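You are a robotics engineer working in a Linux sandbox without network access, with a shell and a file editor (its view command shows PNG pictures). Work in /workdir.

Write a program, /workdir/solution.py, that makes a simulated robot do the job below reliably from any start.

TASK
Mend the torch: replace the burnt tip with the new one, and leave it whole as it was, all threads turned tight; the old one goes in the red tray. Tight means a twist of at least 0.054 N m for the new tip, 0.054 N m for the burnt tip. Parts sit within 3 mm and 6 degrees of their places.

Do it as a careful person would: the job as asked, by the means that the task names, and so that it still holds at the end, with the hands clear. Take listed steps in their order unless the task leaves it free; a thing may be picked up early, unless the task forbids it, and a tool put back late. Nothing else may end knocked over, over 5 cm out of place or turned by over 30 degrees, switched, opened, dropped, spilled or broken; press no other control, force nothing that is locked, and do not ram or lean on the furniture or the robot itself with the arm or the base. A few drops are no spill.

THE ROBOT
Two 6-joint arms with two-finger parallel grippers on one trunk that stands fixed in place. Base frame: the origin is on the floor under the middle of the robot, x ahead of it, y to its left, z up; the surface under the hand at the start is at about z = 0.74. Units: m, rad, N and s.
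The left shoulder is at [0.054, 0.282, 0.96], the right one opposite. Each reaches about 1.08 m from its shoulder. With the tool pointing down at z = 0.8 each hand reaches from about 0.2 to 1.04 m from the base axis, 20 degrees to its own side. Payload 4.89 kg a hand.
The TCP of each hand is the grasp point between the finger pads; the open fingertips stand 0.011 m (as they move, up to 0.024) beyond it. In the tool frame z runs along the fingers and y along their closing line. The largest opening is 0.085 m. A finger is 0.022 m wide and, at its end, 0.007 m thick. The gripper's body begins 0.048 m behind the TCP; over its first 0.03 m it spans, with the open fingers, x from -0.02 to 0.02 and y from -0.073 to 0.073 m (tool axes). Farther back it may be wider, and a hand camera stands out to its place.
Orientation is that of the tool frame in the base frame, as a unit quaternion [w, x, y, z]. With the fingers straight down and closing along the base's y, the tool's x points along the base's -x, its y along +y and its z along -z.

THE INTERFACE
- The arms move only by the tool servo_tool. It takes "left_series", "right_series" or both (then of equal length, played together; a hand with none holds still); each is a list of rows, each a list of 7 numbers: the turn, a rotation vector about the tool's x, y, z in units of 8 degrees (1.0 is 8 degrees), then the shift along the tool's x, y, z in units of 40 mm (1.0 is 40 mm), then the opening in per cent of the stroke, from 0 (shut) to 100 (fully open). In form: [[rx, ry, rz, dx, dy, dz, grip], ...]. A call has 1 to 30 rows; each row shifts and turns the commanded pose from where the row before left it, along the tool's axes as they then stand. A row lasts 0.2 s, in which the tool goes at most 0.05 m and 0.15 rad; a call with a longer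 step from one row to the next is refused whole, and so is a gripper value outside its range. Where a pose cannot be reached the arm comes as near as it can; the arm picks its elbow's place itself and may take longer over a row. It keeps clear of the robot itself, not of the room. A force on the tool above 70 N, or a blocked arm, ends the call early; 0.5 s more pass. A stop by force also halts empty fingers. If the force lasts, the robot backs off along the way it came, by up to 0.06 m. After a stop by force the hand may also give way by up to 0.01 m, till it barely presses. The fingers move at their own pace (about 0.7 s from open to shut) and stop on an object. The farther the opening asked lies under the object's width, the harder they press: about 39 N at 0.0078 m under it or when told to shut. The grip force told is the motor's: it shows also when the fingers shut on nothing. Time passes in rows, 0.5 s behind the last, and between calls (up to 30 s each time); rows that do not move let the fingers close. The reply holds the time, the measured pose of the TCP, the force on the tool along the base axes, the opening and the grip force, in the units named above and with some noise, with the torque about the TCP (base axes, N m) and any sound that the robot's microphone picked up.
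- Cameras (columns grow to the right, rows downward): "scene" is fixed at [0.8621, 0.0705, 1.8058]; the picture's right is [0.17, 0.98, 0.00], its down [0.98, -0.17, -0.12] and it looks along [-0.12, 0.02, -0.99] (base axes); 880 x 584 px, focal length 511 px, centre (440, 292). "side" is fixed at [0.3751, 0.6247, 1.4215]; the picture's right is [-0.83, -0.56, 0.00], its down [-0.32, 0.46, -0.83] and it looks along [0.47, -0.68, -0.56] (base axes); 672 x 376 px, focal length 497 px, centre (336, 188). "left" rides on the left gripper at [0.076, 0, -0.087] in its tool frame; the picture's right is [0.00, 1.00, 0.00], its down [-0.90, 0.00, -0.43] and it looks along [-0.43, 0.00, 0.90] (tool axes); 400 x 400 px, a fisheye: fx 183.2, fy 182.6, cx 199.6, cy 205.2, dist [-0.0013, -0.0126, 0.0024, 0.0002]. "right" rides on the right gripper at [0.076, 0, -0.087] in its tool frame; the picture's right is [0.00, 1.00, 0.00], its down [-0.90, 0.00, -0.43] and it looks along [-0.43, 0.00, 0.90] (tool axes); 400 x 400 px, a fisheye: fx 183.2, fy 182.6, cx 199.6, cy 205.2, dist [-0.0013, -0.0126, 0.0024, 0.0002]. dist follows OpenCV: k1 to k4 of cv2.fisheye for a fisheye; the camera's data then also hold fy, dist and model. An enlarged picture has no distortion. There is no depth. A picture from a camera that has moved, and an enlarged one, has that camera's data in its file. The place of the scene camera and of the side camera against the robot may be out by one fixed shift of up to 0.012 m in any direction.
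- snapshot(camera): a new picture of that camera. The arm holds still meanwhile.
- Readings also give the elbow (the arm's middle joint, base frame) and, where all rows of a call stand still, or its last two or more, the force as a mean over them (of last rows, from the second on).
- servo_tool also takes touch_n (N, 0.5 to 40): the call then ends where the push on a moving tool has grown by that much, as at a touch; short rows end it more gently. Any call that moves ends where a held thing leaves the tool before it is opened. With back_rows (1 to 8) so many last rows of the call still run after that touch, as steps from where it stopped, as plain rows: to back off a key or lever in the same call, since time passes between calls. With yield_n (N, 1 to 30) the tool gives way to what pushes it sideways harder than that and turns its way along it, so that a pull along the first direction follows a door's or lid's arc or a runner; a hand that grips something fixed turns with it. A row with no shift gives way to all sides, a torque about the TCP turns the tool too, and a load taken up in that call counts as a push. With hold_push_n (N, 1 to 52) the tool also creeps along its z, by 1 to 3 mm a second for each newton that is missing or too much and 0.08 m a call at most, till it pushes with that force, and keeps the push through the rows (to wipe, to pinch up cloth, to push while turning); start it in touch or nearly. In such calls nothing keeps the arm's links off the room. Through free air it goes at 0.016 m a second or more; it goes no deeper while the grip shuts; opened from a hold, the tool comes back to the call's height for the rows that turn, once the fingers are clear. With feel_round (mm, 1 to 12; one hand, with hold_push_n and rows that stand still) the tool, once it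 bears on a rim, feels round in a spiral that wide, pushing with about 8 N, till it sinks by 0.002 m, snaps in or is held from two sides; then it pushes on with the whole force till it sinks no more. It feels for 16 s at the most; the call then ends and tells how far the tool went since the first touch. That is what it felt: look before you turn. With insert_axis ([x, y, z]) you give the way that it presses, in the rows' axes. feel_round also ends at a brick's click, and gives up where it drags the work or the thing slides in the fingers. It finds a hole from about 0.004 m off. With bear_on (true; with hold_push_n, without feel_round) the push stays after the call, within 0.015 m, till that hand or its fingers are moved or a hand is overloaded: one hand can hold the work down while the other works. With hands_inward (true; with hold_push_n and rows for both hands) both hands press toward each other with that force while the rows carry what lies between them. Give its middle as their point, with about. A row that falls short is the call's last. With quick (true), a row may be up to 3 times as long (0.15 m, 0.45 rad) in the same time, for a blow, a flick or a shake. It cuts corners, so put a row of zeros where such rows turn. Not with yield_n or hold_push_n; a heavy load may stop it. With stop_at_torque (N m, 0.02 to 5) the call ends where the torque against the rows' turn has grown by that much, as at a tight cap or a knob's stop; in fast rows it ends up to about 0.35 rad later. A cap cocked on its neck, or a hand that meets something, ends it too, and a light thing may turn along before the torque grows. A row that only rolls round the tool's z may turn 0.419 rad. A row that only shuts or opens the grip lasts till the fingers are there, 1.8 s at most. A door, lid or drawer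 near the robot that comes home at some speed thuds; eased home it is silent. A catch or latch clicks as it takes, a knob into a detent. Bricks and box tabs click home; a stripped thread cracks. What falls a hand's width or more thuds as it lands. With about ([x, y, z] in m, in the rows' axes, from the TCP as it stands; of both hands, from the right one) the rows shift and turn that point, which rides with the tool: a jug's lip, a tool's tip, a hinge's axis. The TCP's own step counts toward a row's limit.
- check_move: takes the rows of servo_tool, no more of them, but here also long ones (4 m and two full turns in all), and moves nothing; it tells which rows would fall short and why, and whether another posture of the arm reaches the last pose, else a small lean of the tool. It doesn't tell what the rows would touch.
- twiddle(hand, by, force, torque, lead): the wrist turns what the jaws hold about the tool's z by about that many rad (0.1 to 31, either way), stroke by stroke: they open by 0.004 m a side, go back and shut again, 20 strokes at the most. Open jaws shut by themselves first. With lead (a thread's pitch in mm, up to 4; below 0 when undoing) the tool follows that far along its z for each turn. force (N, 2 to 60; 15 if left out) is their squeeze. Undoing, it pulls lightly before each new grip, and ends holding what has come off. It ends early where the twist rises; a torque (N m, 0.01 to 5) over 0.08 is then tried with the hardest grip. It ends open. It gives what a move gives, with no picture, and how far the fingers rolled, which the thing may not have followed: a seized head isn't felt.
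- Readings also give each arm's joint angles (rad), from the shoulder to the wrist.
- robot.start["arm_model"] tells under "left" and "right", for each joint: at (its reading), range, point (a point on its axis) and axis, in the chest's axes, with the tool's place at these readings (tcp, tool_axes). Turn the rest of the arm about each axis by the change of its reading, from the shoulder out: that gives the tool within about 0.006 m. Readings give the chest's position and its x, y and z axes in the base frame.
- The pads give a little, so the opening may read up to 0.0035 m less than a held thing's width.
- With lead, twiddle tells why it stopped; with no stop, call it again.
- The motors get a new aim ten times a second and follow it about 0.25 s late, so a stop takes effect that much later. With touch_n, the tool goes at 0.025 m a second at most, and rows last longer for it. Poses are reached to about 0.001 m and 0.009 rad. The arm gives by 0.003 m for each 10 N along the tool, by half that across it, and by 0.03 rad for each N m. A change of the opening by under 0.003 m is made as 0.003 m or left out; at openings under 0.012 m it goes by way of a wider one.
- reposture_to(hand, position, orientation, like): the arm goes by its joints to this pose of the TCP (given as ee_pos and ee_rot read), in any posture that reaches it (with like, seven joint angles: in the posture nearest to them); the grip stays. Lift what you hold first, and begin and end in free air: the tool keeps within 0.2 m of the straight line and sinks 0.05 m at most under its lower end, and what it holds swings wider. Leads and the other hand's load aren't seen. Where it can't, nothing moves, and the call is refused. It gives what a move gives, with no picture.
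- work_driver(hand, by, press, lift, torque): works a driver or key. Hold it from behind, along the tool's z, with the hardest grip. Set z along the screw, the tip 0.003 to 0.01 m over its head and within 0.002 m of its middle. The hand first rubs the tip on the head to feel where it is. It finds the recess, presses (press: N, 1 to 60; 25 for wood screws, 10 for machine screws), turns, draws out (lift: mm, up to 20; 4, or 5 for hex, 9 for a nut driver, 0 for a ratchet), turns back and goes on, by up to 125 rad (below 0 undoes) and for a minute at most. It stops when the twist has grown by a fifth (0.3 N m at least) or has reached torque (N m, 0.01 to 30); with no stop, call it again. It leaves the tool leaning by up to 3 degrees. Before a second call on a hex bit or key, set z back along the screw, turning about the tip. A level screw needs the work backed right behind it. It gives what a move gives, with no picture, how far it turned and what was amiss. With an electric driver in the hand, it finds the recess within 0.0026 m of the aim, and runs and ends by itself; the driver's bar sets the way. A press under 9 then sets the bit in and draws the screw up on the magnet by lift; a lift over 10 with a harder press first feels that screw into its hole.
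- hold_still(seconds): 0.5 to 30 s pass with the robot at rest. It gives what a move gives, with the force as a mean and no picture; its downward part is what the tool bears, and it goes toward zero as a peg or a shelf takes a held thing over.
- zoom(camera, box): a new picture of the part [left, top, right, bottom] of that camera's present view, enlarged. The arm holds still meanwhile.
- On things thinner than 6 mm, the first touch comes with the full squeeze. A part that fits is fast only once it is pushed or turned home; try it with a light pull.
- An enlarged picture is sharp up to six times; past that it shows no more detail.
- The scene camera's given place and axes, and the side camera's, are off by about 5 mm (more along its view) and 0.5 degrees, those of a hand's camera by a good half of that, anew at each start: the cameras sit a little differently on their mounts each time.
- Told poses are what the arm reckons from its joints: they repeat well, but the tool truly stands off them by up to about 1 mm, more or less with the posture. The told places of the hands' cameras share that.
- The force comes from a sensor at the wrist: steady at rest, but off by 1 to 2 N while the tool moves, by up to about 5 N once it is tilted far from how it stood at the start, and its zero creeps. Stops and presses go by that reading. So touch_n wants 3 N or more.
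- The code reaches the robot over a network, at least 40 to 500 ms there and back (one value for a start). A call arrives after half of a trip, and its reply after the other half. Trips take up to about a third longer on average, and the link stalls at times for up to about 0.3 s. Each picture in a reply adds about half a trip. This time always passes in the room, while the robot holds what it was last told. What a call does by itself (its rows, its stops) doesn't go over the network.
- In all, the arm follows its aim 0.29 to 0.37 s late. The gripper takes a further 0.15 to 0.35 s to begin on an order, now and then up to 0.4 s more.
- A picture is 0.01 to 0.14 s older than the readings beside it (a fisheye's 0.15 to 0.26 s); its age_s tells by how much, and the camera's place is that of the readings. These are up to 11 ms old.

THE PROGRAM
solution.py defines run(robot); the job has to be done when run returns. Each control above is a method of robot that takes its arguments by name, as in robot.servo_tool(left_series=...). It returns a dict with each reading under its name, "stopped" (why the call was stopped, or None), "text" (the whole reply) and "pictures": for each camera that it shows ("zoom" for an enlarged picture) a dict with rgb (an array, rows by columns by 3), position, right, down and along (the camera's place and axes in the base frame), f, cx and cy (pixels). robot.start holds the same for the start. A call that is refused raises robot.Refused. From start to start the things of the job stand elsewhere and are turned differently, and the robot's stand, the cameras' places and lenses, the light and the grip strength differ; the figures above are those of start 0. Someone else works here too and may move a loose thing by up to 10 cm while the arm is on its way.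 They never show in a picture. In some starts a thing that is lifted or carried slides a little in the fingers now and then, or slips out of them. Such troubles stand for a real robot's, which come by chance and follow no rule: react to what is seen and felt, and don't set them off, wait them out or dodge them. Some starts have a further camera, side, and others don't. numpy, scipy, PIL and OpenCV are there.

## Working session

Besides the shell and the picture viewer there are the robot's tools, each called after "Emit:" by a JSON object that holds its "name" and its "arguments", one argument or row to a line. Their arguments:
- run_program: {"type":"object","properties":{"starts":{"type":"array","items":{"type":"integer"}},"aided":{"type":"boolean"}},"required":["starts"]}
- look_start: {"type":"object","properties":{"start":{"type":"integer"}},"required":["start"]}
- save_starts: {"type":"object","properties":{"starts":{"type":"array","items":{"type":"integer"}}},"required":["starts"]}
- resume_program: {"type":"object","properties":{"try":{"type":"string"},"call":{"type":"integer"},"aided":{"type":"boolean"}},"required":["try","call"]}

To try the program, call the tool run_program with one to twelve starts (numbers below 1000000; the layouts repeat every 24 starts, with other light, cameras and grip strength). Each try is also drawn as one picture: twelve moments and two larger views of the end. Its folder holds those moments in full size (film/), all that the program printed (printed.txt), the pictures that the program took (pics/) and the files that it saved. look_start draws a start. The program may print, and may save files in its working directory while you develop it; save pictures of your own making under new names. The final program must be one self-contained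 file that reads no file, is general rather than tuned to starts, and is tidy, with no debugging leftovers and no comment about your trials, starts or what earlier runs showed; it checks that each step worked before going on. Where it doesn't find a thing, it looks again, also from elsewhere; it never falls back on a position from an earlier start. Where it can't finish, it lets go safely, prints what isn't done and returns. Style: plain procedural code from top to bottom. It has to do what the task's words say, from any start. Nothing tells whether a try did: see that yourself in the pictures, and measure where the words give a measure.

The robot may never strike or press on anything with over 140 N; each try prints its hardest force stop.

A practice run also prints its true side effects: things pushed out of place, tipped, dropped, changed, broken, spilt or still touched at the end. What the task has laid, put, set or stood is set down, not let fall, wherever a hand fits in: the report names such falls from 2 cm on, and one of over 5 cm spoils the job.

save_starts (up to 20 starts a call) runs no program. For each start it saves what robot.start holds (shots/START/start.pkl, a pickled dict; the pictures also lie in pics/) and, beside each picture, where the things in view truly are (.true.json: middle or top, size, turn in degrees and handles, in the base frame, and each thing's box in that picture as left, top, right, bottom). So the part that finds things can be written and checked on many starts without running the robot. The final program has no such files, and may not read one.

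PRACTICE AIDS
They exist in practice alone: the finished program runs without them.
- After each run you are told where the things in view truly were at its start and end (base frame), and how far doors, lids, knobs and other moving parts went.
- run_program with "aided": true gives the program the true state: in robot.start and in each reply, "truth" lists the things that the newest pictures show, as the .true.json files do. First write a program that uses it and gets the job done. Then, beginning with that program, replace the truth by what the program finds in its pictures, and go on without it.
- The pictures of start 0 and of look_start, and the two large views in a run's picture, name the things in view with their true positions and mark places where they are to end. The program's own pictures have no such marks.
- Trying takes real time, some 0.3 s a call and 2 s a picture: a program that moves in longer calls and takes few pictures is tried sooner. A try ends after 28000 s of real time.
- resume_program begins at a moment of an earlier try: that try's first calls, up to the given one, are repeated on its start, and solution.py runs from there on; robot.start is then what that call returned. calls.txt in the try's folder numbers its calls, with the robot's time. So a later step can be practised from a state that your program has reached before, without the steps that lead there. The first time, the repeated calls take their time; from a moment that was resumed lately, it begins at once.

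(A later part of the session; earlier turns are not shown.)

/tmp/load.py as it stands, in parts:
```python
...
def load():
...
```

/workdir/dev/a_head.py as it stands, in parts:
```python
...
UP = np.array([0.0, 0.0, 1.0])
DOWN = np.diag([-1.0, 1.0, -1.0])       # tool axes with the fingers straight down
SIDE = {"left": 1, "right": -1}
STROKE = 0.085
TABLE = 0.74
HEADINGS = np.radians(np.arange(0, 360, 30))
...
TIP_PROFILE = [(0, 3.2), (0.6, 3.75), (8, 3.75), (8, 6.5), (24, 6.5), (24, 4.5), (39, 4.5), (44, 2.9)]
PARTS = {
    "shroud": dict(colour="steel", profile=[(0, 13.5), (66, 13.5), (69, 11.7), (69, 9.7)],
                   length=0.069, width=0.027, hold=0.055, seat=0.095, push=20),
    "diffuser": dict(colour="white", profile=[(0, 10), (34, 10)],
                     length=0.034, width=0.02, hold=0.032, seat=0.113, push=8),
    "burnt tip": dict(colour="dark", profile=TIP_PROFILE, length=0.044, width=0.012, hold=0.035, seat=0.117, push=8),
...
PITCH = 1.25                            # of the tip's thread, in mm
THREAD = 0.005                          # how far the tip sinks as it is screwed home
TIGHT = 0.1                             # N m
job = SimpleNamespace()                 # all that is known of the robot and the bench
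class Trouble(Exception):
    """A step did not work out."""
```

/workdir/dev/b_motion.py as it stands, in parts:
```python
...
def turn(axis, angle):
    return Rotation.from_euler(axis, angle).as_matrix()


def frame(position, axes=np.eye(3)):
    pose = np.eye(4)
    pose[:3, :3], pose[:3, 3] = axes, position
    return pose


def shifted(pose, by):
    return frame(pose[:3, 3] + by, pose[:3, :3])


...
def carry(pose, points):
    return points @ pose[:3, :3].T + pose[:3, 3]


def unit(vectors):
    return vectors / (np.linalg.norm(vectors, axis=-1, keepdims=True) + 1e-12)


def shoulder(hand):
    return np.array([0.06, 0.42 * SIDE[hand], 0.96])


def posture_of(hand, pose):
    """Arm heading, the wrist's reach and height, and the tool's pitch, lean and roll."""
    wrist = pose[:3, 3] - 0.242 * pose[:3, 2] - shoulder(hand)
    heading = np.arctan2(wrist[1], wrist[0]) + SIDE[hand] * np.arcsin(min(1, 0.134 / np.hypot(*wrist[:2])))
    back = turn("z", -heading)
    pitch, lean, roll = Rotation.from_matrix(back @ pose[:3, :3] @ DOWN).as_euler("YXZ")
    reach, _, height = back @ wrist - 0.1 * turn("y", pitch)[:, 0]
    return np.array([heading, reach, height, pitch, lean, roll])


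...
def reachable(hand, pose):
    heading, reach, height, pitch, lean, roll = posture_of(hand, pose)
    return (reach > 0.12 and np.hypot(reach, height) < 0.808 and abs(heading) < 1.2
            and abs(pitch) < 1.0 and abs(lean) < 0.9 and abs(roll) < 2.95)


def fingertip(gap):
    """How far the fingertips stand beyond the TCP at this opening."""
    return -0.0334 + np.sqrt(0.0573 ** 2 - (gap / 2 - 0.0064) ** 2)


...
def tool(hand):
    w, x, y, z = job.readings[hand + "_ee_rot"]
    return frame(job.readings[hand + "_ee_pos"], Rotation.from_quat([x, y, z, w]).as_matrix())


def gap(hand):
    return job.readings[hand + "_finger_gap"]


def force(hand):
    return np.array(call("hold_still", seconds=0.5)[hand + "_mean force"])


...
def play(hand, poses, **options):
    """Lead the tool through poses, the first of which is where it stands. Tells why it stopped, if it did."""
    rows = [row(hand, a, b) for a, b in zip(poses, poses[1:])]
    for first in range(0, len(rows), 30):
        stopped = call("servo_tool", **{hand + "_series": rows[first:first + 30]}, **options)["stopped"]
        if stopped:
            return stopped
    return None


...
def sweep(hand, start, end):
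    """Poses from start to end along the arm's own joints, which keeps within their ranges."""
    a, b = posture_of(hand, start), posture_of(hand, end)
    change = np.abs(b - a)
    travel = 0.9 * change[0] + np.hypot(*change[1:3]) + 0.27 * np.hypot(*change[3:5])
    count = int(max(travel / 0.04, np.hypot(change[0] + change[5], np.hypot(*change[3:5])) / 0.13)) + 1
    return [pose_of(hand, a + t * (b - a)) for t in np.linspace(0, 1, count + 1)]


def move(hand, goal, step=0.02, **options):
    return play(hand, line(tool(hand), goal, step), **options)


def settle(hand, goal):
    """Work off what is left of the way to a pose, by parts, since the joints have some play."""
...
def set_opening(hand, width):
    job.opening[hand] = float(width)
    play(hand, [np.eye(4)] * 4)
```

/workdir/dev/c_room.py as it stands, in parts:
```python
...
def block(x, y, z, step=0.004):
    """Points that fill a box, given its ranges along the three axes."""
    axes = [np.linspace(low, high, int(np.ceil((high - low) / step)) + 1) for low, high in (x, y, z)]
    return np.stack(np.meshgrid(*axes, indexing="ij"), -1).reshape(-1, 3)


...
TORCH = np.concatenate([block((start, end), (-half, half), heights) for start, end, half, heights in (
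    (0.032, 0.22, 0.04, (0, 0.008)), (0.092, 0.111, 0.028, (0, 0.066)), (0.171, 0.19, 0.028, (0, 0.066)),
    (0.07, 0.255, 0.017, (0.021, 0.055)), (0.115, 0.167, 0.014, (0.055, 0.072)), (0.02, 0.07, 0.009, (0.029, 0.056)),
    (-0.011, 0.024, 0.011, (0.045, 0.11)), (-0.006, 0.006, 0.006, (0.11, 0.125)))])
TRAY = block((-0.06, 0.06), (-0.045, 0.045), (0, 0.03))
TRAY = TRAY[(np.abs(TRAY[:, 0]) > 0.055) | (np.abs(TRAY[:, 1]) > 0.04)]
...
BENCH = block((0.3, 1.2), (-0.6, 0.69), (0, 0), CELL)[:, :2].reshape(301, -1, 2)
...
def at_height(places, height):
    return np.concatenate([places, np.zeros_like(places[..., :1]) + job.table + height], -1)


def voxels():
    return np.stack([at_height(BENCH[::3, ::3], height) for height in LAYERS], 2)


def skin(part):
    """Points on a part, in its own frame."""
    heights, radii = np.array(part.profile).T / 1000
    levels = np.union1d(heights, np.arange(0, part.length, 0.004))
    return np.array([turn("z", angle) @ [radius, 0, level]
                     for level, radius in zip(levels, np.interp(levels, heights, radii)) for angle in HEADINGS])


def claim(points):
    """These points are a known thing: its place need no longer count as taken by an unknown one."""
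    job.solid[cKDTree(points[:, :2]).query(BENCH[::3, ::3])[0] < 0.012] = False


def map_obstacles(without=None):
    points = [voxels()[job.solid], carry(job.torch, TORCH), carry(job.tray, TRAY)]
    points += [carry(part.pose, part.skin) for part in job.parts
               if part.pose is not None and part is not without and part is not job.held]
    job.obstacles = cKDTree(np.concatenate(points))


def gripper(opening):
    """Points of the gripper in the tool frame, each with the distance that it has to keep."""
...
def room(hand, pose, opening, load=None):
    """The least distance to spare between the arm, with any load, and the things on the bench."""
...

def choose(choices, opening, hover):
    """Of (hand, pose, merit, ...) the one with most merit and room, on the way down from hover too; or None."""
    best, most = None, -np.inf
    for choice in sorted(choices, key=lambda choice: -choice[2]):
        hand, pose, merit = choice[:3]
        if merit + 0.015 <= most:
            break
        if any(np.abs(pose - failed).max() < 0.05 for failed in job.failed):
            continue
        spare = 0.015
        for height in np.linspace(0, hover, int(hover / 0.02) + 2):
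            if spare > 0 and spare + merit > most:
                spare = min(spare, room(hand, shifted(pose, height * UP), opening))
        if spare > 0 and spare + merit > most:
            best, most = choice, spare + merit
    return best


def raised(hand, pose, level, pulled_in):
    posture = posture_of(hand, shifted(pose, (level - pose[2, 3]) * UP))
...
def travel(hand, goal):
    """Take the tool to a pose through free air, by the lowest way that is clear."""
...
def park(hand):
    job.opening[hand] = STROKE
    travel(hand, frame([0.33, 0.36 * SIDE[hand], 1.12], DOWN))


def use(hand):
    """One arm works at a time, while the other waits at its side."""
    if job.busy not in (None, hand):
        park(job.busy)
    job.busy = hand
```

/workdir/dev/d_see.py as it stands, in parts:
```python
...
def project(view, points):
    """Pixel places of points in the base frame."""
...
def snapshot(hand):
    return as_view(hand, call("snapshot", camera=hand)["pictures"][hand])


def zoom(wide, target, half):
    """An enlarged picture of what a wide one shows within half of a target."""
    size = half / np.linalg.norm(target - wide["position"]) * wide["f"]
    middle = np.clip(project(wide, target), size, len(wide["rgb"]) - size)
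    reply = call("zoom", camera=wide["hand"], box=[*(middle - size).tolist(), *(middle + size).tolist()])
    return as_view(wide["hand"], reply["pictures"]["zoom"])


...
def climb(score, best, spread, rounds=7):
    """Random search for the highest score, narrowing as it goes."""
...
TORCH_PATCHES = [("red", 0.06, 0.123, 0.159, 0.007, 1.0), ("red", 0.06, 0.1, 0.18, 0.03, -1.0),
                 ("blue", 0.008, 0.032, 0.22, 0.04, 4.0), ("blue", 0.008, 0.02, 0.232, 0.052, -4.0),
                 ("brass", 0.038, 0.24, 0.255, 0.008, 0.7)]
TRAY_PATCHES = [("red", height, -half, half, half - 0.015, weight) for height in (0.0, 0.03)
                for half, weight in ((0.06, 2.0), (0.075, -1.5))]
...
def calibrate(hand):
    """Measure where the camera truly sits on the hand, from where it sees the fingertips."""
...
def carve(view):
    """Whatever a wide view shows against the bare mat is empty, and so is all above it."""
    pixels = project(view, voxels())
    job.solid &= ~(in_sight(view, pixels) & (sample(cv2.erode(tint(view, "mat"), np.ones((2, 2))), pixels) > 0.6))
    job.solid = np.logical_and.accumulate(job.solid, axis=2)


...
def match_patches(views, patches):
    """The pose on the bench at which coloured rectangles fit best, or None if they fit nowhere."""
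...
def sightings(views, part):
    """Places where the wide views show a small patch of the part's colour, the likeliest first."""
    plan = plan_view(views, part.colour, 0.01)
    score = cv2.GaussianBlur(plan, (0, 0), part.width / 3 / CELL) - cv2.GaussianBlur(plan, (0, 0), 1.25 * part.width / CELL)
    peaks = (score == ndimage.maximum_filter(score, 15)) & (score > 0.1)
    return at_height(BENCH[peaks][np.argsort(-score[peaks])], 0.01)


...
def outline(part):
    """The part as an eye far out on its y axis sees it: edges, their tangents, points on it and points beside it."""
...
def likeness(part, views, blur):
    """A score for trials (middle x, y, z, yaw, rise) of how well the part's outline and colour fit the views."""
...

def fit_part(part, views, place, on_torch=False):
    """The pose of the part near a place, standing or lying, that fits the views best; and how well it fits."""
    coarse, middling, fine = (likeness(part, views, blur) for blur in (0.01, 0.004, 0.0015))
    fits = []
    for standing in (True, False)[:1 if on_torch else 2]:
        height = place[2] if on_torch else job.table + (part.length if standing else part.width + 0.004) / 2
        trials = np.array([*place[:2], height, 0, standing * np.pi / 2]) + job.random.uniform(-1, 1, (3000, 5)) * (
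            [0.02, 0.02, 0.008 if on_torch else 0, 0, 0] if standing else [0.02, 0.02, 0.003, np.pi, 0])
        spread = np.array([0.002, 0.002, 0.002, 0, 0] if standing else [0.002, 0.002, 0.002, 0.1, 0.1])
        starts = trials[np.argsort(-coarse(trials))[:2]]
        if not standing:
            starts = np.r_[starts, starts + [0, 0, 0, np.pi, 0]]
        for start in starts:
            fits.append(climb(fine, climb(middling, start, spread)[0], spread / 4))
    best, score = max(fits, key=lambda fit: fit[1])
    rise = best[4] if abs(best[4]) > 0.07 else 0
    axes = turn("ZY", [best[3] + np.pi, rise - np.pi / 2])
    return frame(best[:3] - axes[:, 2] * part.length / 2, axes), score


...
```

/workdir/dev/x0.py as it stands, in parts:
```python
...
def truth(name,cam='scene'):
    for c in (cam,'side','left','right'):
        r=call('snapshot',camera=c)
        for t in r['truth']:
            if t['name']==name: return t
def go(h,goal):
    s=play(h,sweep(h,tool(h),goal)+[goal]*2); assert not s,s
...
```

```bash
cd /workdir/dev; python3 - <<'E'
s=open('d_see.py').read()
a=s.index('def fit_part'); 
s=s[:a]+'''def fit_part(part, views, place, mounted):
    """The pose of the part near a place, standing or lying, that fits the views best; and how well it fits."""
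    coarse, middling, fine = (likeness(part, views, blur) for blur in (0.01, 0.004, 0.0015))
    fits = []
    for standing in (True,) if mounted else (True, False):
        height = part.length / 2 + mounted * (part.seat + 0.025) if standing else part.width / 2 + 0.002
        scope = [0.008, 0.008, 0.03, 0, 0] if mounted else [0.02, 0.02, 0.003, np.pi * (not standing), 0]
        trials = np.array([*place[:2], job.table + height, 0, standing * np.pi / 2]) + scope * job.random.uniform(-1, 1, (3000, 5))
        starts = trials[np.argsort(-coarse(trials))[:2]]
        spread = np.array([0.002, 0.002, 0.002, 0, 0])
        if not standing:
            starts, spread = np.r_[starts, starts + [0, 0, 0, np.pi, 0]], spread + [0, 0, 0, 0.1, 0.1]
        fits += [climb(fine, climb(middling, start, spread)[0], spread / 4) for start in starts]
    best, score = max(fits, key=lambda fit: fit[1])
    axes = turn("ZY", [best[3] + np.pi, (best[4] if abs(best[4]) > 0.07 else 0) - np.pi / 2])
    return frame(best[:3] - axes[:, 2] * part.length / 2, axes), score


def look(place, distance, hands):
    """Yields wide views of a place from two sides, by the first of the hands that can get there."""
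    sights = []
    map_obstacles()
    for _ in range(2):
        choices = []
        for (rank, hand), lean, yaw, offset in product(enumerate(hands), (0, 0.45), HEADINGS, (-0.03, 0.02, 0.07)):
            axes = turn("ZYZ", [bearing(hand, place), -lean, yaw]) @ DOWN
            pose = frame(place - axes @ [offset, 0, distance], axes)
            sight = unit(carry(pose, CAMERA) - place)
            if sight[2] > 0.7 and (job.held is None or offset > 0.05):
                spare = job.obstacles.query(place + np.arange(0.05, 0.15, 0.01)[:, None] * sight)[0].min()
                apart = np.linalg.norm(sight - sights[0]) if sights else 0.8 * np.hypot(*sight[:2])
                merit = 2 * min(spare, 0.03) + 0.1 * min(apart, 0.7) - 0.002 * swing(hand, pose) - 0.2 * rank
                choices.append((hand, pose, merit, sight))
        hand, pose, _, sight = choose(choices, STROKE, 0, "no camera can be brought over the place")
        hands, sights = [hand], [sight]
        use(hand)
        if job.held is None:
            job.opening[hand] = STROKE
        travel(hand, pose)
        view = snapshot(hand)
        carve(view)
        yield view


def middle(part):
    return carry(part.pose, part.length / 2 * UP)


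def over_head(place):
    return np.linalg.norm(place[:2] - job.torch[:2, 3]) < 0.015 and place[2] > job.table + 0.09


def examine(part, place):
    """Look closely for a part near a place. Notes its pose and tells if it is there."""
    views = [zoom(view, place, 0.025 + part.length / 2) for view in look(place, 0.075, job.hands)]
    pose, score = fit_part(part, views, place, over_head(place))
    if score > part.sure:
        part.pose = pose
        claim(carry(pose, part.skin))
    return score > part.sure


def locate(part):
    """Find a part where it was last known to be, or else anywhere on the bench."""
    if examine(part, part.last if part.pose is None else middle(part)):
        return
    part.pose = None
    for scatter in (0, 0.06, 0.12):
        if any(examine(part, place) for place in sightings(survey(scatter), part)[:4]):
            return
    raise Trouble(f"the {part.name} is nowhere to be seen")


def locate_tray():
    tray = match_patches(list(look(job.tray[:3, 3], 0.17, [job.busy] if job.held else job.hands)), TRAY_PATCHES)
    if tray is None and job.held is None:
        tray = match_patches(survey(0.06), TRAY_PATCHES)
    if tray is None:
        raise Trouble("the red tray is not where it was")
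    job.tray = tray


'''
open('d_see.py','w').write(s)
s=open('c_room.py').read()
s=s.replace('''def choose(choices, opening, hover):
    """Of (hand, pose, merit, ...) the one with most merit and room, on the way down from hover too; or None."""''','''def choose(choices, opening, hover, complaint):
    """Of choices (hand, pose, merit, ...) the one with most merit and room, on the way down from hover too."""''')
s=s.replace('''            best, most = choice, spare + merit
    return best
''','''            best, most = choice, spare + merit
    if best is None:
        raise Trouble(complaint)
    return best
''')
open('c_room.py','w').write(s)
s=open('b_motion.py').read()
s=s.replace('''def posture_of(''','''def bearing(hand, place):
    x, y, _ = place - shoulder(hand)
    return np.arctan2(y, x)


def posture_of(''',1)
s=s.replace('''def force(hand):
    return np.array(call("hold_still", seconds=0.5)[hand + "_mean force"])
''','''def swing(hand, pose):
    """A measure of how much the arm has to move to get to a pose."""
    return np.abs(posture_of(hand, pose) - posture_of(hand, tool(hand))).sum()
''')
open('b_motion.py','w').write(s)
s=open('a_head.py').read()
s=s.replace('TABLE = 0.74','CAMERA = np.array([0.076, 0.0, -0.087])\nTABLE = 0.74')
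s=s.replace('push=20)','push=20, sure=0.3)').replace('push=8)','push=8, sure=0.3)')
open('a_head.py','w').write(s)
E
cat > e_handle.py <<'E'
# ---------------------------------------------------------------- handling

HOVER = 0.08


def upright(part):
    return part.pose[2, 2] > 0.99


def mounted(part):
    return over_head(middle(part))


def is_tip(part):
    return part.profile is TIP_PROFILE


def spread(part):
    """The opening at which the fingers pass a part."""
    return round(part.width + 0.016, 3)


def grasps(part):
    """Ways to take a part: (hand, tool pose, merit, whether it can then be stood on end)."""
    if upright(part):
        holds = [(frame(part.hold * UP, turn("z", yaw) @ DOWN), 0, True) for yaw in HEADINGS]
    else:
        holds, level = [], part.pose[2, 2] == 0 or abs(part.pose[2, 2]) < 0.01
        best_station, reach = max(0.0205, part.length / 2 - 0.002), fingertip(part.width)
        for slant, flip, roll, along, depth in product((0.87, 0.78, 0.6, 0.35, 0, -0.35, -0.7), (0, np.pi), (0, -0.3, 0.3),
                                                       (0, -0.005, 0.013), (0.37, 0.25)):
            axes = turn("ZYZ", [roll, -np.pi / 2 - slant, flip])
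            corner = turn("z", roll) @ [0.001 * abs(roll) / 0.3 - depth * part.width, 0, best_station + along]
            edge = corner + np.sign(slant) * 0.011 * turn("ZY", [roll, -np.pi / 2 - slant])[:, 0] * -1
            stands = level and slant > 0.7 and roll == 0 and along == 0
            merit = 0.01 * stands - 0.003 * (abs(roll) / 0.3 + abs(along) / 0.01 + (depth < 0.3))
            holds.append((frame(edge - reach * axes[:, 2], axes), merit, stands))
    return [(hand, part.pose @ hold, merit - 0.006 * rank - 0.0005 * swing(hand, part.pose @ hold), stands)
            for rank, hand in enumerate(job.hands[:1] if mounted(part) else job.hands) for hold, merit, stands in holds]


def come_down(hand, goal, beyond):
    """Lower the tool to a pose, and a little beyond, feeling its way. Tells how far above the pose it stopped."""
    near = shifted(goal, 0.008 * UP)
    if not move(hand, near, 0.005, touch_n=5):
        settle(hand, near)
        move(hand, shifted(goal, -beyond * UP), 0.001, touch_n=4)
    return tool(hand)[2, 3] - goal[2, 3]


def rise(hand, height):
    return move(hand, shifted(tool(hand), height * UP), 0.005, touch_n=30)


def check_hold():
    if gap(job.busy) < 0.4 * job.held.width:
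        raise Trouble(f"the {job.held.name} is no longer in the fingers")


def twist(hand, **arguments):
    """Turn a tip along its thread until the wrist has a reason to stop, and give that reason."""
    for _ in range(4):
        stopped = call("twiddle", hand=hand, **arguments)["stopped"] or ""
        job.opening[hand] = 0.0 if gap(hand) < 0.016 else gap(hand)
        if stopped:
            break
        pose = tool(hand)
        yaw = np.arctan2(-pose[0, 1], pose[1, 1])
        settle(hand, frame([*job.torch[:2, 3], pose[2, 3]], turn("z", yaw) @ DOWN))
    return stopped


def take(part):
    """Grip a part, unscrew it if it is a tip on the torch, and lift it clear."""
    map_obstacles(without=part)
    hover = HOVER if upright(part) else HOVER / 2
    hand, goal, _, job.can_stand = choose(grasps(part), spread(part) + 0.01 * mounted(part), hover, f"the {part.name} can't be reached")
    use(hand)
    map_obstacles()
    job.opening[hand] = spread(part)
    travel(hand, shifted(goal, hover * UP))
    if come_down(hand, goal, 0) > 0.003:
        job.failed.append(goal)
        raise Trouble(f"the fingers met something on the way to the {part.name}")
    settle(hand, goal)
    set_opening(hand, 0)
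    if not 0.6 * part.width < gap(hand) < part.width + 0.004:
        raise Trouble(f"the fingers missed the {part.name}")
    job.in_hand = np.linalg.inv(goal) @ part.pose
    job.in_hand[[0, 2], 3] = (np.linalg.inv(tool(hand)) @ part.pose)[[0, 2], 3]
    job.can_stand = job.can_stand and gap(hand) > part.width - 0.002
    if mounted(part) and is_tip(part) and "come off" not in twist(hand, by=-31, force=30, lead=-PITCH):
        raise Trouble(f"the {part.name} did not come off its thread")
    job.held = part
    stopped = rise(hand, hover)
    check_hold()
    if stopped:
        job.held = None
        raise Trouble(f"the {part.name} does not come free")


def resting(part, axes, place):
    """The tool's pose at which the held part, turned to these axes, rests with its middle over a place."""
    foot = place - axes[:, 2] * part.length / 2
    foot[2] = place[2] - (part.skin @ axes[2]).min()
    return frame(foot, axes) @ np.linalg.inv(job.in_hand)


def let_go(part):
    hand = job.busy
    part.pose, job.held = tool(hand) @ job.in_hand, None
    set_opening(hand, spread(part))
    rise(hand, HOVER if upright(part) else HOVER / 2)


def set_down(part, choices, complaint):
    """Carry the held part to the best of these poses, lower it until it bears, and let go."""
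    map_obstacles()
    hand, goal = choose(choices, spread(part), HOVER / 2, complaint)[:2]
    travel(hand, shifted(goal, HOVER / 2 * UP))
    check_hold()
    if come_down(hand, goal, 0.005) > 0.012:
        job.failed.append(goal)
        raise Trouble(f"the {part.name} met something on its way down")
    check_hold()
    let_go(part)


def put_aside(part):
    """Stand the held part on open bench; if it can't stand from this hold, lay it so that the next hold serves."""
    map_obstacles()
    hand, here = job.busy, tool(job.busy)[:3, 3]
    spots = at_height(BENCH[::10, ::10].reshape(-1, 2), 0)
    spots = spots[spots[:, 0] > job.front + 0.12]
    spare = job.obstacles.query(spots)[0]
    merits = 0.5 * np.minimum(spare, 0.1) - 0.05 * sum(np.linalg.norm(spots - place, axis=1) for place in (here, job.torch[:3, 3]))
    choices = []
    for index in [index for index in np.argsort(-merits) if spare[index] > 0.04
                  and reachable(job.hands[0], frame(spots[index] + 0.2 * UP, DOWN))][:60]:
        spot, merit = spots[index], merits[index]
        if job.can_stand:
            poses = [resting(part, turn("z", yaw), spot) for yaw in HEADINGS]
            choices += [(hand, pose, merit - 0.001 * swing(hand, pose)) for pose in poses]
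        for yaw in bearing(job.hands[0], spot) + np.array([0, -0.5, 0.5]):
            slanted = turn("ZYZ", [yaw, -0.8, np.pi]) @ turn("z", np.pi) @ DOWN
            if room(job.hands[0], frame(spot + 0.03 * UP, slanted), spread(part)) > 0.01:
                choices.append((hand, resting(part, turn("ZY", [yaw, -np.pi / 2]), spot), merit - 1))
    set_down(part, choices, f"there is no room to put the {part.name} down")


def back_off():
    """After a failed step: note a part as lost or put it down, and lift the open hand clear."""
    hand, part = job.busy, job.held
    if part is not None and gap(hand) > 0.4 * part.width:
        rise(hand, HOVER / 2)
        return put_aside(part)
    if part is not None:
        part.pose, job.held = None, None
        part.last = at_height(tool(hand)[:2, 3], part.seat + part.length / 2 if over_head(tool(hand)[:3, 3]) else 0.01)
    set_opening(hand, min(STROKE, max(gap(hand) + 0.016, job.opening[hand])))
    rise(hand, HOVER)


# ---------------------------------------------------------------- the steps of the job

def stands_ready(part):
    return (upright(part) and part.pose[2, 3] < job.table + 0.012
            and reachable(job.hands[0], frame(part.pose[:3, 3] + 0.15 * UP, DOWN)))


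def stand_aside(part):
    take(part)
    put_aside(part)


def in_tray(part):
    x, y, z = carry(np.linalg.inv(job.tray), middle(part))
    return abs(x) < 0.055 and abs(y) < 0.04 and z < 0.03


def discard(part):
    locate_tray()
    take(part)
    locate_tray()
    hand, choices = job.busy, []
    for x, y, yaw, lean, spin in product((0, -0.015, 0.015), (0, -0.008, 0.008), HEADINGS, (0.5, np.pi / 2), HEADINGS[::3]):
        pose = resting(part, turn("ZYZ", [yaw, -lean, spin]), carry(job.tray, np.array([x, y, 0.004])))
        choices.append((hand, pose, -0.2 * np.hypot(x, y) - 0.001 * swing(hand, pose)))
    set_down(part, choices, "the hand does not get into the tray")


def seated(part):
    return mounted(part) and part.home and abs(part.pose[2, 3] - job.table - part.seat) < 0.0025


def install(part):
    if not (mounted(part) or stands_ready(part)):
        return stand_aside(part)
    take(part)
    hand, seat = job.busy, job.torch[:3, 3] + (part.seat + THREAD * is_tip(part)) * UP
    map_obstacles()
    poses = [frame(seat, turn("z", yaw)) @ np.linalg.inv(job.in_hand) for yaw in HEADINGS]
    goal = choose([(hand, pose, -0.001 * swing(hand, pose)) for pose in poses], spread(part) + 0.01, HOVER,
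                  "the torch can't be reached")[1]
    travel(hand, shifted(goal, HOVER * UP))
    check_hold()
    settle(hand, shifted(goal, HOVER * UP))
    come_down(hand, goal, 0.002)
    for _ in range(3):
        check_hold()
        call("servo_tool", **{hand + "_series": [[0] * 7] * 5}, hold_push_n=part.push, feel_round=4)
        if tool(hand)[2, 3] - goal[2, 3] < 0.0015:
            break
    else:
        raise Trouble(f"the {part.name} does not go onto the torch")
    if is_tip(part):
        part.pose, job.held = frame(seat), None
        part.home = "torque asked" in twist(hand, by=31, force=15, lead=PITCH, torque=TIGHT)
    else:
        part.home = True
    let_go(part)


def achieve(part, done, act):
    """Look at a part and act on it, over and again, until it is seen to be as it should."""
    for _ in range(8):
        try:
            locate(part)
            if done(part):
                return
            act(part)
        except Trouble as trouble:
            print("Trying again:", trouble)
            back_off()
    raise Trouble(f"the {part.name} did not get to its place")


def find_things(shroud, new_tip):
    """Survey the bench, and measure where the torch's head is."""
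    for hand in SIDE:
        calibrate(hand)
    views = []
    for scatter in (0, 0.06, 0.12):
        views += survey(scatter)
        torch, tray = match_patches(views, TORCH_PATCHES), match_patches(views, TRAY_PATCHES)
        tips = sightings(views, new_tip)
        if torch is not None and tray is not None and len(tips):
            break
    else:
        raise Trouble("the torch, the red tray or the new tip is nowhere to be seen")
    job.torch, job.tray, new_tip.last = torch, tray, tips[0]
    job.solid[:] = True
    for view in views:
        carve(view)
    job.front = np.percentile(BENCH[::3, ::3, 0][~job.solid[:, :, 0]], 1)
    job.solid[BENCH[::3, ::3, 0] < job.front] = False
    claim(np.r_[carry(torch, TORCH), carry(tray, block((-0.06, 0.06), (-0.045, 0.045), (0, 0)))])
    job.hands = sorted(SIDE, key=lambda hand: np.linalg.norm(torch[:3, 3] - shoulder(hand)))
    for part in job.parts:
        if part is not new_tip:
            part.pose = frame(torch[:3, 3] + part.seat * UP)
    locate(shroud)
    if not mounted(shroud):
        raise Trouble("the shroud is not on the torch")
    job.torch[:2, 3] = shroud.pose[:2, 3]


def run(robot):
    job.robot, job.readings, job.random = robot, robot.start, np.random.default_rng(0)
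    job.opening, job.mount, job.mat = dict.fromkeys(SIDE, STROKE), dict.fromkeys(SIDE, np.zeros(3)), {}
    job.table, job.busy, job.held, job.failed, job.grippers = TABLE, None, None, [], {}
    job.solid, job.obstacles = np.zeros(voxels().shape[:3], bool), cKDTree(np.zeros((1, 3)))
    job.parts = [SimpleNamespace(name=name, pose=None, home=False, **facts) for name, facts in PARTS.items()]
    for part in job.parts:
        part.skin = skin(part)
    shroud, diffuser, burnt_tip, new_tip = job.parts
    find_things(shroud, new_tip)
    for part in (new_tip, shroud, diffuser):
        achieve(part, stands_ready, stand_aside)
    achieve(burnt_tip, in_tray, discard)
    for part in (new_tip, diffuser, shroud):
        achieve(part, seated, install)
    park(job.busy)
E
cat > z_dev.py <<'E'


# ================================================================ development harness
import pickle, time, traceback
np.set_printoptions(precision=1, suppress=True, linewidth=200)
NAMES = {"shroud": "torch shroud", "diffuser": "gas diffuser", "burnt tip": "burnt tip", "new tip": "new tip"}
DEV = SimpleNamespace(truth={}, fits=[], hands=[], log=[], use_truth=True, surveys=[])
_print = print
def log(*a):
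    DEV.log.append(f"{job.readings.get('time', 0):6.0f} " + " ".join(str(x) for x in a)); open("log.txt", "a").write(DEV.log[-1] + "\n")
def print(*a):
    log("PRINT", *a); _print(*a)
_call = call
def call(control, **arguments):
    r = _call(control, **arguments)
    if r.get("pictures") and r.get("truth"):
        for t in r["truth"]:
            if "centre" in t: DEV.truth[t["name"]] = dict(t, at=r.get("time", job.readings.get("time")))
    s = r.get("stopped")
    if s and "changed by as much" not in s: log("   stop:", control, s[:130], "z", round(tool(job.busy)[2, 3], 4), "gap", gap(job.busy))
    return r
_fit = fit_part
def fit_part(part, views, place, mounted):
    pose, score = _fit(part, views, place, mounted)
    t = DEV.truth.get(NAMES[part.name]); mid = carry(pose, part.length / 2 * UP)
    DEV.fits.append(dict(name=part.name, views=views, place=place, mounted=mounted, truth=t, pose=pose, score=score, mat=dict(job.mat)))
    yaw = np.degrees(np.arctan2(pose[1, 2], pose[0, 2])); tilt = np.degrees(np.arccos(pose[2, 2]))
    if t is None:
        log("fit", part.name, f"{score:.2f}", mid * 1e3, f"yaw {yaw:.0f} tilt {tilt:.0f}"); return pose, score
    err = (mid - t["centre"]) * 1e3
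    log("fit", part.name, f"{score:.2f} err", err, f"yaw {yaw:.0f}/{t['yaw']} tilt {tilt:.0f}/{t['tilt']}", "at", np.array(t["centre"]) * 1e3)
    if DEV.use_truth and (np.linalg.norm(err) > 2.5 or score < part.sure):
        log("   FIT BAD")
        if np.linalg.norm(np.array(t["centre"]) - place) > 0.03: return pose, 0
        if t["tilt"] < 5: return frame(np.array(t["centre"]) - part.length / 2 * UP), 1
    return pose, score
def wrap(name):
    f = globals()[name]
    def g(part, *a):
        log(name, part.name); return f(part, *a)
    globals()[name] = g
for n in ("take", "put_aside", "discard", "install"): wrap(n)
_check = check_hold
def check_hold():
    hand, part = job.busy, job.held
    want = tool(hand) @ job.in_hand; mid = carry(want, part.length / 2 * UP)
    if DEV.use_truth:
        v = zoom(snapshot(hand), mid, 0.045); t = DEV.truth.get(NAMES[part.name])
        DEV.hands.append(dict(name=part.name, view=v, tool=tool(hand), in_hand=job.in_hand.copy(), truth=t, mat=dict(job.mat)))
        if t: log("   held", hand, part.name, "gap", gap(hand), "off(tool)", (t["centre"] - mid) @ tool(hand)[:3, :3] * 1e3, f"tilt {np.degrees(np.arccos(want[2,2])):.0f}/{t['tilt']}", "tcp", tool(hand)[:3, 3] * 1e3)
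    _check()
_survey = survey
def survey(scatter=0.0):
    log("survey", scatter); v = _survey(scatter); DEV.surveys.append(dict(views=v, truth=dict(DEV.truth), mat=dict(job.mat))); return v
_run = run
def run(robot):
    DEV.use_truth = bool(robot.start.get("truth")); t0 = time.process_time()
    try:
        _run(robot)
    except Exception:
        log(traceback.format_exc()); _print(traceback.format_exc()[-600:])
    log("end cpu", round(time.process_time() - t0))
    pickle.dump(dict(fits=DEV.fits, hands=DEV.hands, surveys=DEV.surveys), open("dev.pkl", "wb"))
E
cat > mk.sh <<'E'
cd /workdir/dev; cat a_head.py b_motion.py c_room.py d_see.py e_handle.py $1 > ../solution.py
E
sh mk.sh z_dev.py; cd ..; python3 - <<'E'
exec(open('solution.py').read())
np.set_printoptions(precision=4)
print(BENCH.shape,BENCH[1,1]-BENCH[0,0],len(gripper.__code__.co_code))
job.grippers={}; print(len(gripper(0.028)),len(TORCH),len(TRAY))
exec(open('dev/x0.py').read())
sl=0.78; axes=turn("ZYZ",[0,-np.pi/2-sl,0]); print(axes); print(slant(sl,0.0205,0.0045,0.012))
print(turn("ZYZ",[0,-np.pi/2-sl,np.pi]))
print(turn("ZYZ", [0, -0.8, np.pi]) @ turn("z", np.pi) @ DOWN)
E
```

```text
Traceback (most recent call last):
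  File "<stdin>", line 3, in <module>
  File "<string>", line 955, in print
  File "<string>", line 953, in log
AttributeError: 'types.SimpleNamespace' object has no attribute 'readings'
```

```bash
cd /workdir/dev; python3 - <<'E'
s=open('e_handle.py').read()
s=s.replace('''            axes = turn("ZYZ", [roll, -np.pi / 2 - slant, flip])
            corner = turn("z", roll) @ [0.001 * abs(roll) / 0.3 - depth * part.width, 0, best_station + along]
            edge = corner + np.sign(slant) * 0.011 * turn("ZY", [roll, -np.pi / 2 - slant])[:, 0] * -1
''','''            axes = turn("ZY", [roll, -np.pi / 2 - slant])
            corner = turn("z", roll) @ [-depth * part.width, 0, best_station + along]
            edge = corner - 0.011 * np.sign(slant) * axes[:, 0]
''')
s=s.replace('holds.append((frame(edge - reach * axes[:, 2], axes), merit, stands))','holds.append((frame(edge - reach * axes[:, 2], axes @ turn("z", flip)), merit, stands))')
s=s.replace('part.pose[2, 2] == 0 or ','')
s=s.replace('turn("ZYZ", [yaw, -0.8, np.pi]) @ turn("z", np.pi) @ DOWN','turn("ZYZ", [yaw, -0.8, np.pi]) @ DOWN')
s=s.replace('(0, -0.3, 0.3)','(0,)')
open('e_handle.py','w').write(s)
E
sh mk.sh z_dev.py; wc -l *.py; cd ..; python3 - <<'E'
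import pickle
st=pickle.load(open('shots/0/start.pkl','rb'))
m=st['arm_model']['left']; print(m if not isinstance(m,dict) else {k:(v if k!='joints' else [j['range'] for j in v]) for k,v in m.items()})
exec(open('solution.py').read().split('# =======')[0])
print(BENCH.shape,BENCH[1,1]-BENCH[0,0])
job.grippers={}; print(len(gripper(0.028)),len(TORCH),len(TRAY))
E
```

```text
   45 a_head.py
  139 b_motion.py
  150 c_room.py
  326 d_see.py
   38 e1.py
   23 e2.py
   20 e3.py
   35 e4.py
   26 e5.py
   16 e6.py
   25 e7.py
  283 e_handle.py
   62 explib.py
  155 p1_motion.py
   95 p2_rough.py
   39 vis0.py
   25 x0.py
   63 z_dev.py
 1565 total
{'at': [0.04311, -0.12305, 0.0, 1.62246, 1.49906, 1.57062, 0.04276], 'range': [[-2.96706, 2.96706], [-1.65806, 1.95477], [0.0, 0.0], [0.03491, 2.86234], [-1.15192, 4.76475], [-2.96706, 2.96706], [-3.05433, 3.05433]], 'point': [[0.06, 0.42, 0.0], [0.0541, 0.2821, 0.0], [0.0541, 0.2821, 0.0], [0.0076, 0.4153, 0.4218], [0.3982, 0.3984, 0.4498], [0.3927, 0.2715, 0.4498], [0.4926, 0.2672, 0.3497]], 'axis': [[0.0, 0.0, -1.0], [0.043, 0.9991, 0.0], [0.0, 0.0, 0.0], [0.043, 0.9991, 0.0], [-0.043, -0.9991, 0.0], [0.9991, -0.043, -0.0003], [0.0003, 0.0002, 1.0]], 'slides': [False, False, False, False, False, False, False], 'tcp': [0.4926, 0.2672, 0.2077], 'tool_axes': [[-1.0, 0.0003, 0.0003], [0.0003, 1.0, -0.0002], [-0.0003, -0.0002, -1.0]]}
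(301, 431, 2) [0.003 0.003]
426 13748 1836
```

Emit:
{"name": "run_program", "arguments": {
  "starts": [23],
  "aided": true
}}

```text
start 23: the program ran to its end; ended at 142 s after 52 calls; force stops 0; side effects: torch tip new is still touched; picture: runs/015_start23/film.png
truly, at the start (base frame, m): new tip middle [0.644, -0.007, 0.746], turned 176.0 degrees; torch shroud middle [0.735, -0.03, 0.87], turned -90.0 degrees; burnt tip middle [0.735, -0.03, 0.879], turned -90.0 degrees; red tray top [0.806, 0.056, 0.744], turned 50.0 degrees; round bush middle [0.725, 0.21, 0.759], turned -90.0 degrees
truly, at the end (base frame, m): new tip middle [0.644, -0.009, 0.785], turned -99.0 degrees; torch shroud middle [0.735, -0.03, 0.87], turned -90.0 degrees; burnt tip middle [0.735, -0.03, 0.879], turned -90.0 degrees; red tray top [0.806, 0.056, 0.744], turned 50.0 degrees; red tray middle [0.806, 0.056, 0.755], turned 50.0 degrees; round bush middle [0.725, 0.21, 0.759], turned -90.0 degrees; round bush middle [0.785, 0.21, 0.759], turned -90.0 degrees; hexagon boss middle [0.845, 0.21, 0.764], turned -90.0 degrees; square end piece middle [0.745, 0.295, 0.75], turned -90.0 degrees; upright square tube middle [0.845, 0.295, 0.785], turned -90.0 degrees; leaflet middle [1.051, -0.05, 0.873], turned -105.0 degrees
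 call("servo_tool", **{hand + "_series": rows[first:first + 30]}, **options)["stopped"]
              ~~~~^^^^^^^^^^^^^^^^^^^^^^^^^^^^^^^^^^^^^^^^^^^^^^^^^^^^^^^^^^^^^^^^^^^^^^^
  File "solution.py", line 958, in call
    r = _call(control, **arguments)
  File "solution.py", line 114, in call
    reply = getattr(job.robot, control)(**arguments)
           ~~~~~~~~~~~~^^
Refused: row 19 steps farther than a row can; nothing moved
```

```bash
cd /workdir; d=$(ls -d runs/* | tail -1); ls $d; cat $d/log.txt
```

```text
calls.txt
dev.pkl
film
film.png
log.txt
pics
printed.txt
solution.py
    27 survey 0
   106 fit shroud 0.66 err [ 5.9  2.1 -5.9] yaw 180/-90.0 tilt 0/0 at [735. -30. 870.]
   106    FIT BAD
   118 fit new tip 0.94 err [ 0.3 -2.2 -1.4] yaw 176/176.0 tilt 90/90 at [644.  -7. 746.]
   118    FIT BAD
   118 take new tip
   139    held right new tip gap 0.014 off(tool) [-0.8  0.1 -1.9] tilt 90/90 tcp [637.   -8.7 803.6]
   139 put_aside new tip
   139 Traceback (most recent call last):
  File "solution.py", line 1002, in run
    _run(robot)
    ~~~~^^^^^^^
  File "solution.py", line 939, in run
    achieve(part, stands_ready, stand_aside)
    ~~~~~~~^^^^^^^^^^^^^^^^^^^^^^^^^^^^^^^^^
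  File "solution.py", line 891, in achieve
    act(part)
    ~~~^^^^^^
  File "solution.py", line 833, in stand_aside
    put_aside(part)
    ~~~~~~~~~^^^^^^
  File "solution.py", line 983, in g
    log(name, part.name); return f(part, *a)
                                 ~^^^^^^^^^^
  File "solution.py", line 808, in put_aside
    set_down(part, choices, f"there is no room to put the {part.name} down")
    ~~~~~~~~^^^^^^^^^^^^^^^^^^^^^^^^^^^^^^^^^^^^^^^^^^^^^^^^^^^^^^^^^^^^^^^^
  File "solution.py", line 780, in set_down
    travel(hand, shifted(goal, HOVER / 2 * UP))
    ~~~~~~^^^^^^^^^^^^^^^^^^^^^^^^^^^^^^^^^^^^^
  File "solution.py", line 316, in travel
    stopped = play(hand, best + [goal])
  File "solution.py", line 144, in play
    stopped = call("servo_tool", **{hand + "_series": rows[first:first + 30]}, **options)["stopped"]
              ~~~~^^^^^^^^^^^^^^^^^^^^^^^^^^^^^^^^^^^^^^^^^^^^^^^^^^^^^^^^^^^^^^^^^^^^^^^
  File "solution.py", line 958, in call
    r = _call(control, **arguments)
  File "solution.py", line 114, in call
    reply = getattr(job.robot, control)(**arguments)
           ~~~~~~~~~~~~^^
Refused: row 19 steps farther than a row can; nothing moved

   139 end cpu 13
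```

```bash
cd /workdir; sed -i 's|count = int(max(travel / 0.04, np.hypot(change\[0\] + change\[5\], np.hypot(\*change\[3:5\])) / 0.13)) + 1|count = int(max(distance / 0.04, (change[0] + change[5] + np.hypot(*change[3:5])) / 0.14)) + 1|; s|    travel = 0.9 \* change|    distance = 0.9 * change|' dev/b_motion.py
cat > dev/off.py <<'E'
import pickle,glob,sys,os
for _f in 'a_head b_motion c_room d_see e_handle'.split(): exec(open(f'/workdir/dev/{_f}.py').read())
np.set_printoptions(precision=1,suppress=True,linewidth=200)
job.table=TABLE; job.random=np.random.default_rng(0)
P={n:SimpleNamespace(name=n,**f) for n,f in PARTS.items()}
def draw(part,v,pose,col=(255,255,0),im=None,k=1):
    im=cv2.resize(v['rgb'],None,fx=k,fy=k) if im is None else im
    if pose is None: return im
    a=pose[:3,2]; mid=pose[:3,3]+a*part.length/2; ac=unit(np.cross(v['position']-mid,a))
    pts=pose[:3,3]+outline(part)[0]@np.stack([ac,np.cross(a,ac),a])
    for u in project(v,pts)*k: cv2.circle(im,(int(u[0]),int(u[1])),1,col,-1)
    return im
def sheet(ims,cols,out='/tmp/a.png',w=None):
    if w: ims=[cv2.resize(i,(w,w),interpolation=cv2.INTER_AREA) for i in ims]
    while len(ims)%cols: ims.append(ims[0]*0)
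    cv2.imwrite(out,np.vstack([np.hstack(ims[i:i+cols]) for i in range(0,len(ims),cols)])[:,:,::-1])
def label(im,t):
    cv2.putText(im,t,(3,16),0,0.55,(0,0,0),3); cv2.putText(im,t,(3,16),0,0.55,(255,255,255),1); return im
E
cat > dev/showfit.py <<'E'
exec(open('/workdir/dev/off.py').read())
D=pickle.load(open(sys.argv[1]+'/dev.pkl','rb')); idx=[int(i) for i in sys.argv[2:]] or range(len(D['fits']))
ims=[label(draw(P[D['fits'][i]['name']],v,D['fits'][i]['pose']),f"{i} {D['fits'][i]['name']} {D['fits'][i]['score']:.2f}") for i in idx for v in D['fits'][i]['views']]
sheet(ims,4 if len(ims)<=12 else 6,w=None if len(ims)<=12 else 300)
E
python3 dev/showfit.py runs/015_start23; ls runs/015_start23/pics | grep zoom | grep png | head -3
```

```text
005_zoom.png
013_zoom.png
045_zoom.png
```

View /tmp/a.png

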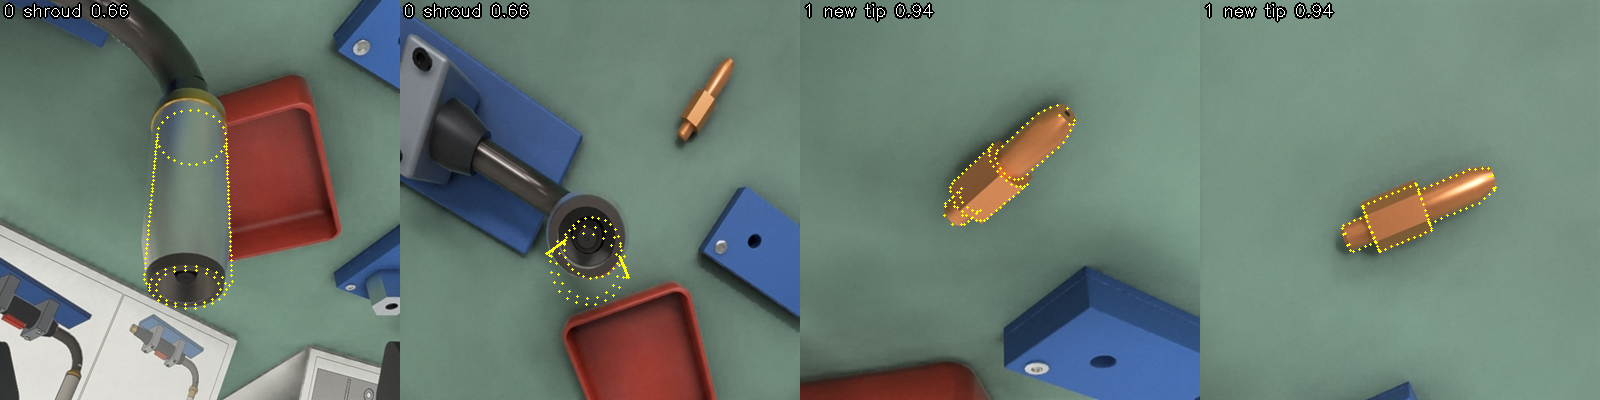

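```bash
cd /workdir; cat > /tmp/t2.py <<'E'
exec(open('/workdir/dev/off.py').read())
import json
d='/workdir/runs/015_start23'
D=pickle.load(open(d+'/dev.pkl','rb')); ims=[]
for n in ('005','013'):
    ims.append(cv2.imread(f'{d}/pics/{n}_zoom.png')[:,:,::-1].copy())
f=D['fits'][0]
for v in f['views']: ims.append(draw(P['shroud'],v,frame([.735,-.03,.835])))
f=D['fits'][1]; ax=turn('ZY',[np.radians(176)+np.pi,-np.pi/2])
for v in f['views']: ims.append(draw(P['new tip'],v,frame(np.array([.644,-.007,.746])-.022*ax[:,2],ax)))
sheet([cv2.resize(i,(500,500)) for i in ims],3)
for f in D['fits']:
  for v in f['views']: print(v['position']*1e3,v['along']*100,v['f'],v['cx'],v['cy'],v.get('age_s'))
E
python3 /tmp/t2.py; cat runs/015_start23/calls.txt | head -50 | tr '\n' ';'
```

```text
[628.1 -87.3 980.8] [ 67.4  39.2 -62.6] 497.8 206.0 236.7 0.175
[ 725.6  -31.9 1024.4] [ 37.   21.6 -90.4] 384.6 201.6 395.4 0.168
[551.  -75.1 862.8] [ 64.   44.9 -62.4] 655.9 203.8 254.1 0.154
[645.2 -14.5 905.5] [ 18.8  38.7 -90.3] 516.8 202.1 439.3 0.183
1 6.3 s servo_tool;2 8.5 s servo_tool;3 8.8 s snapshot;4 9.3 s zoom;5 16.5 s servo_tool;6 18.1 s servo_tool;7 24.5 s servo_tool;8 27.2 s servo_tool;9 27.5 s snapshot;10 27.9 s zoom;11 31.2 s servo_tool;12 31.6 s snapshot;13 36.5 s servo_tool;14 36.8 s snapshot;15 40.5 s servo_tool;16 41.0 s snapshot;17 46.7 s servo_tool;18 47.0 s snapshot;19 54.0 s servo_tool;20 61.0 s servo_tool;21 62.5 s servo_tool;22 62.9 s snapshot;23 67.8 s servo_tool;24 68.1 s snapshot;25 71.8 s servo_tool;26 72.1 s snapshot;27 77.8 s servo_tool;28 78.2 s snapshot;29 91.7 s servo_tool;30 98.8 s servo_tool;31 101.1 s servo_tool;32 101.4 s snapshot;33 102.0 s zoom;34 106.0 s servo_tool;35 106.3 s snapshot;36 106.9 s zoom;37 112.2 s servo_tool;38 112.5 s snapshot;39 113.1 s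 zoom;40 118.3 s servo_tool;41 118.6 s snapshot;42 119.1 s zoom;43 126.5 s servo_tool;44 128.9 s servo_tool;45 130.0 s servo_tool;46 131.2 s servo_tool;47 134.0 s servo_tool;48 136.3 s servo_tool;49 139.1 s servo_tool;50 139.4 s snapshot;
```

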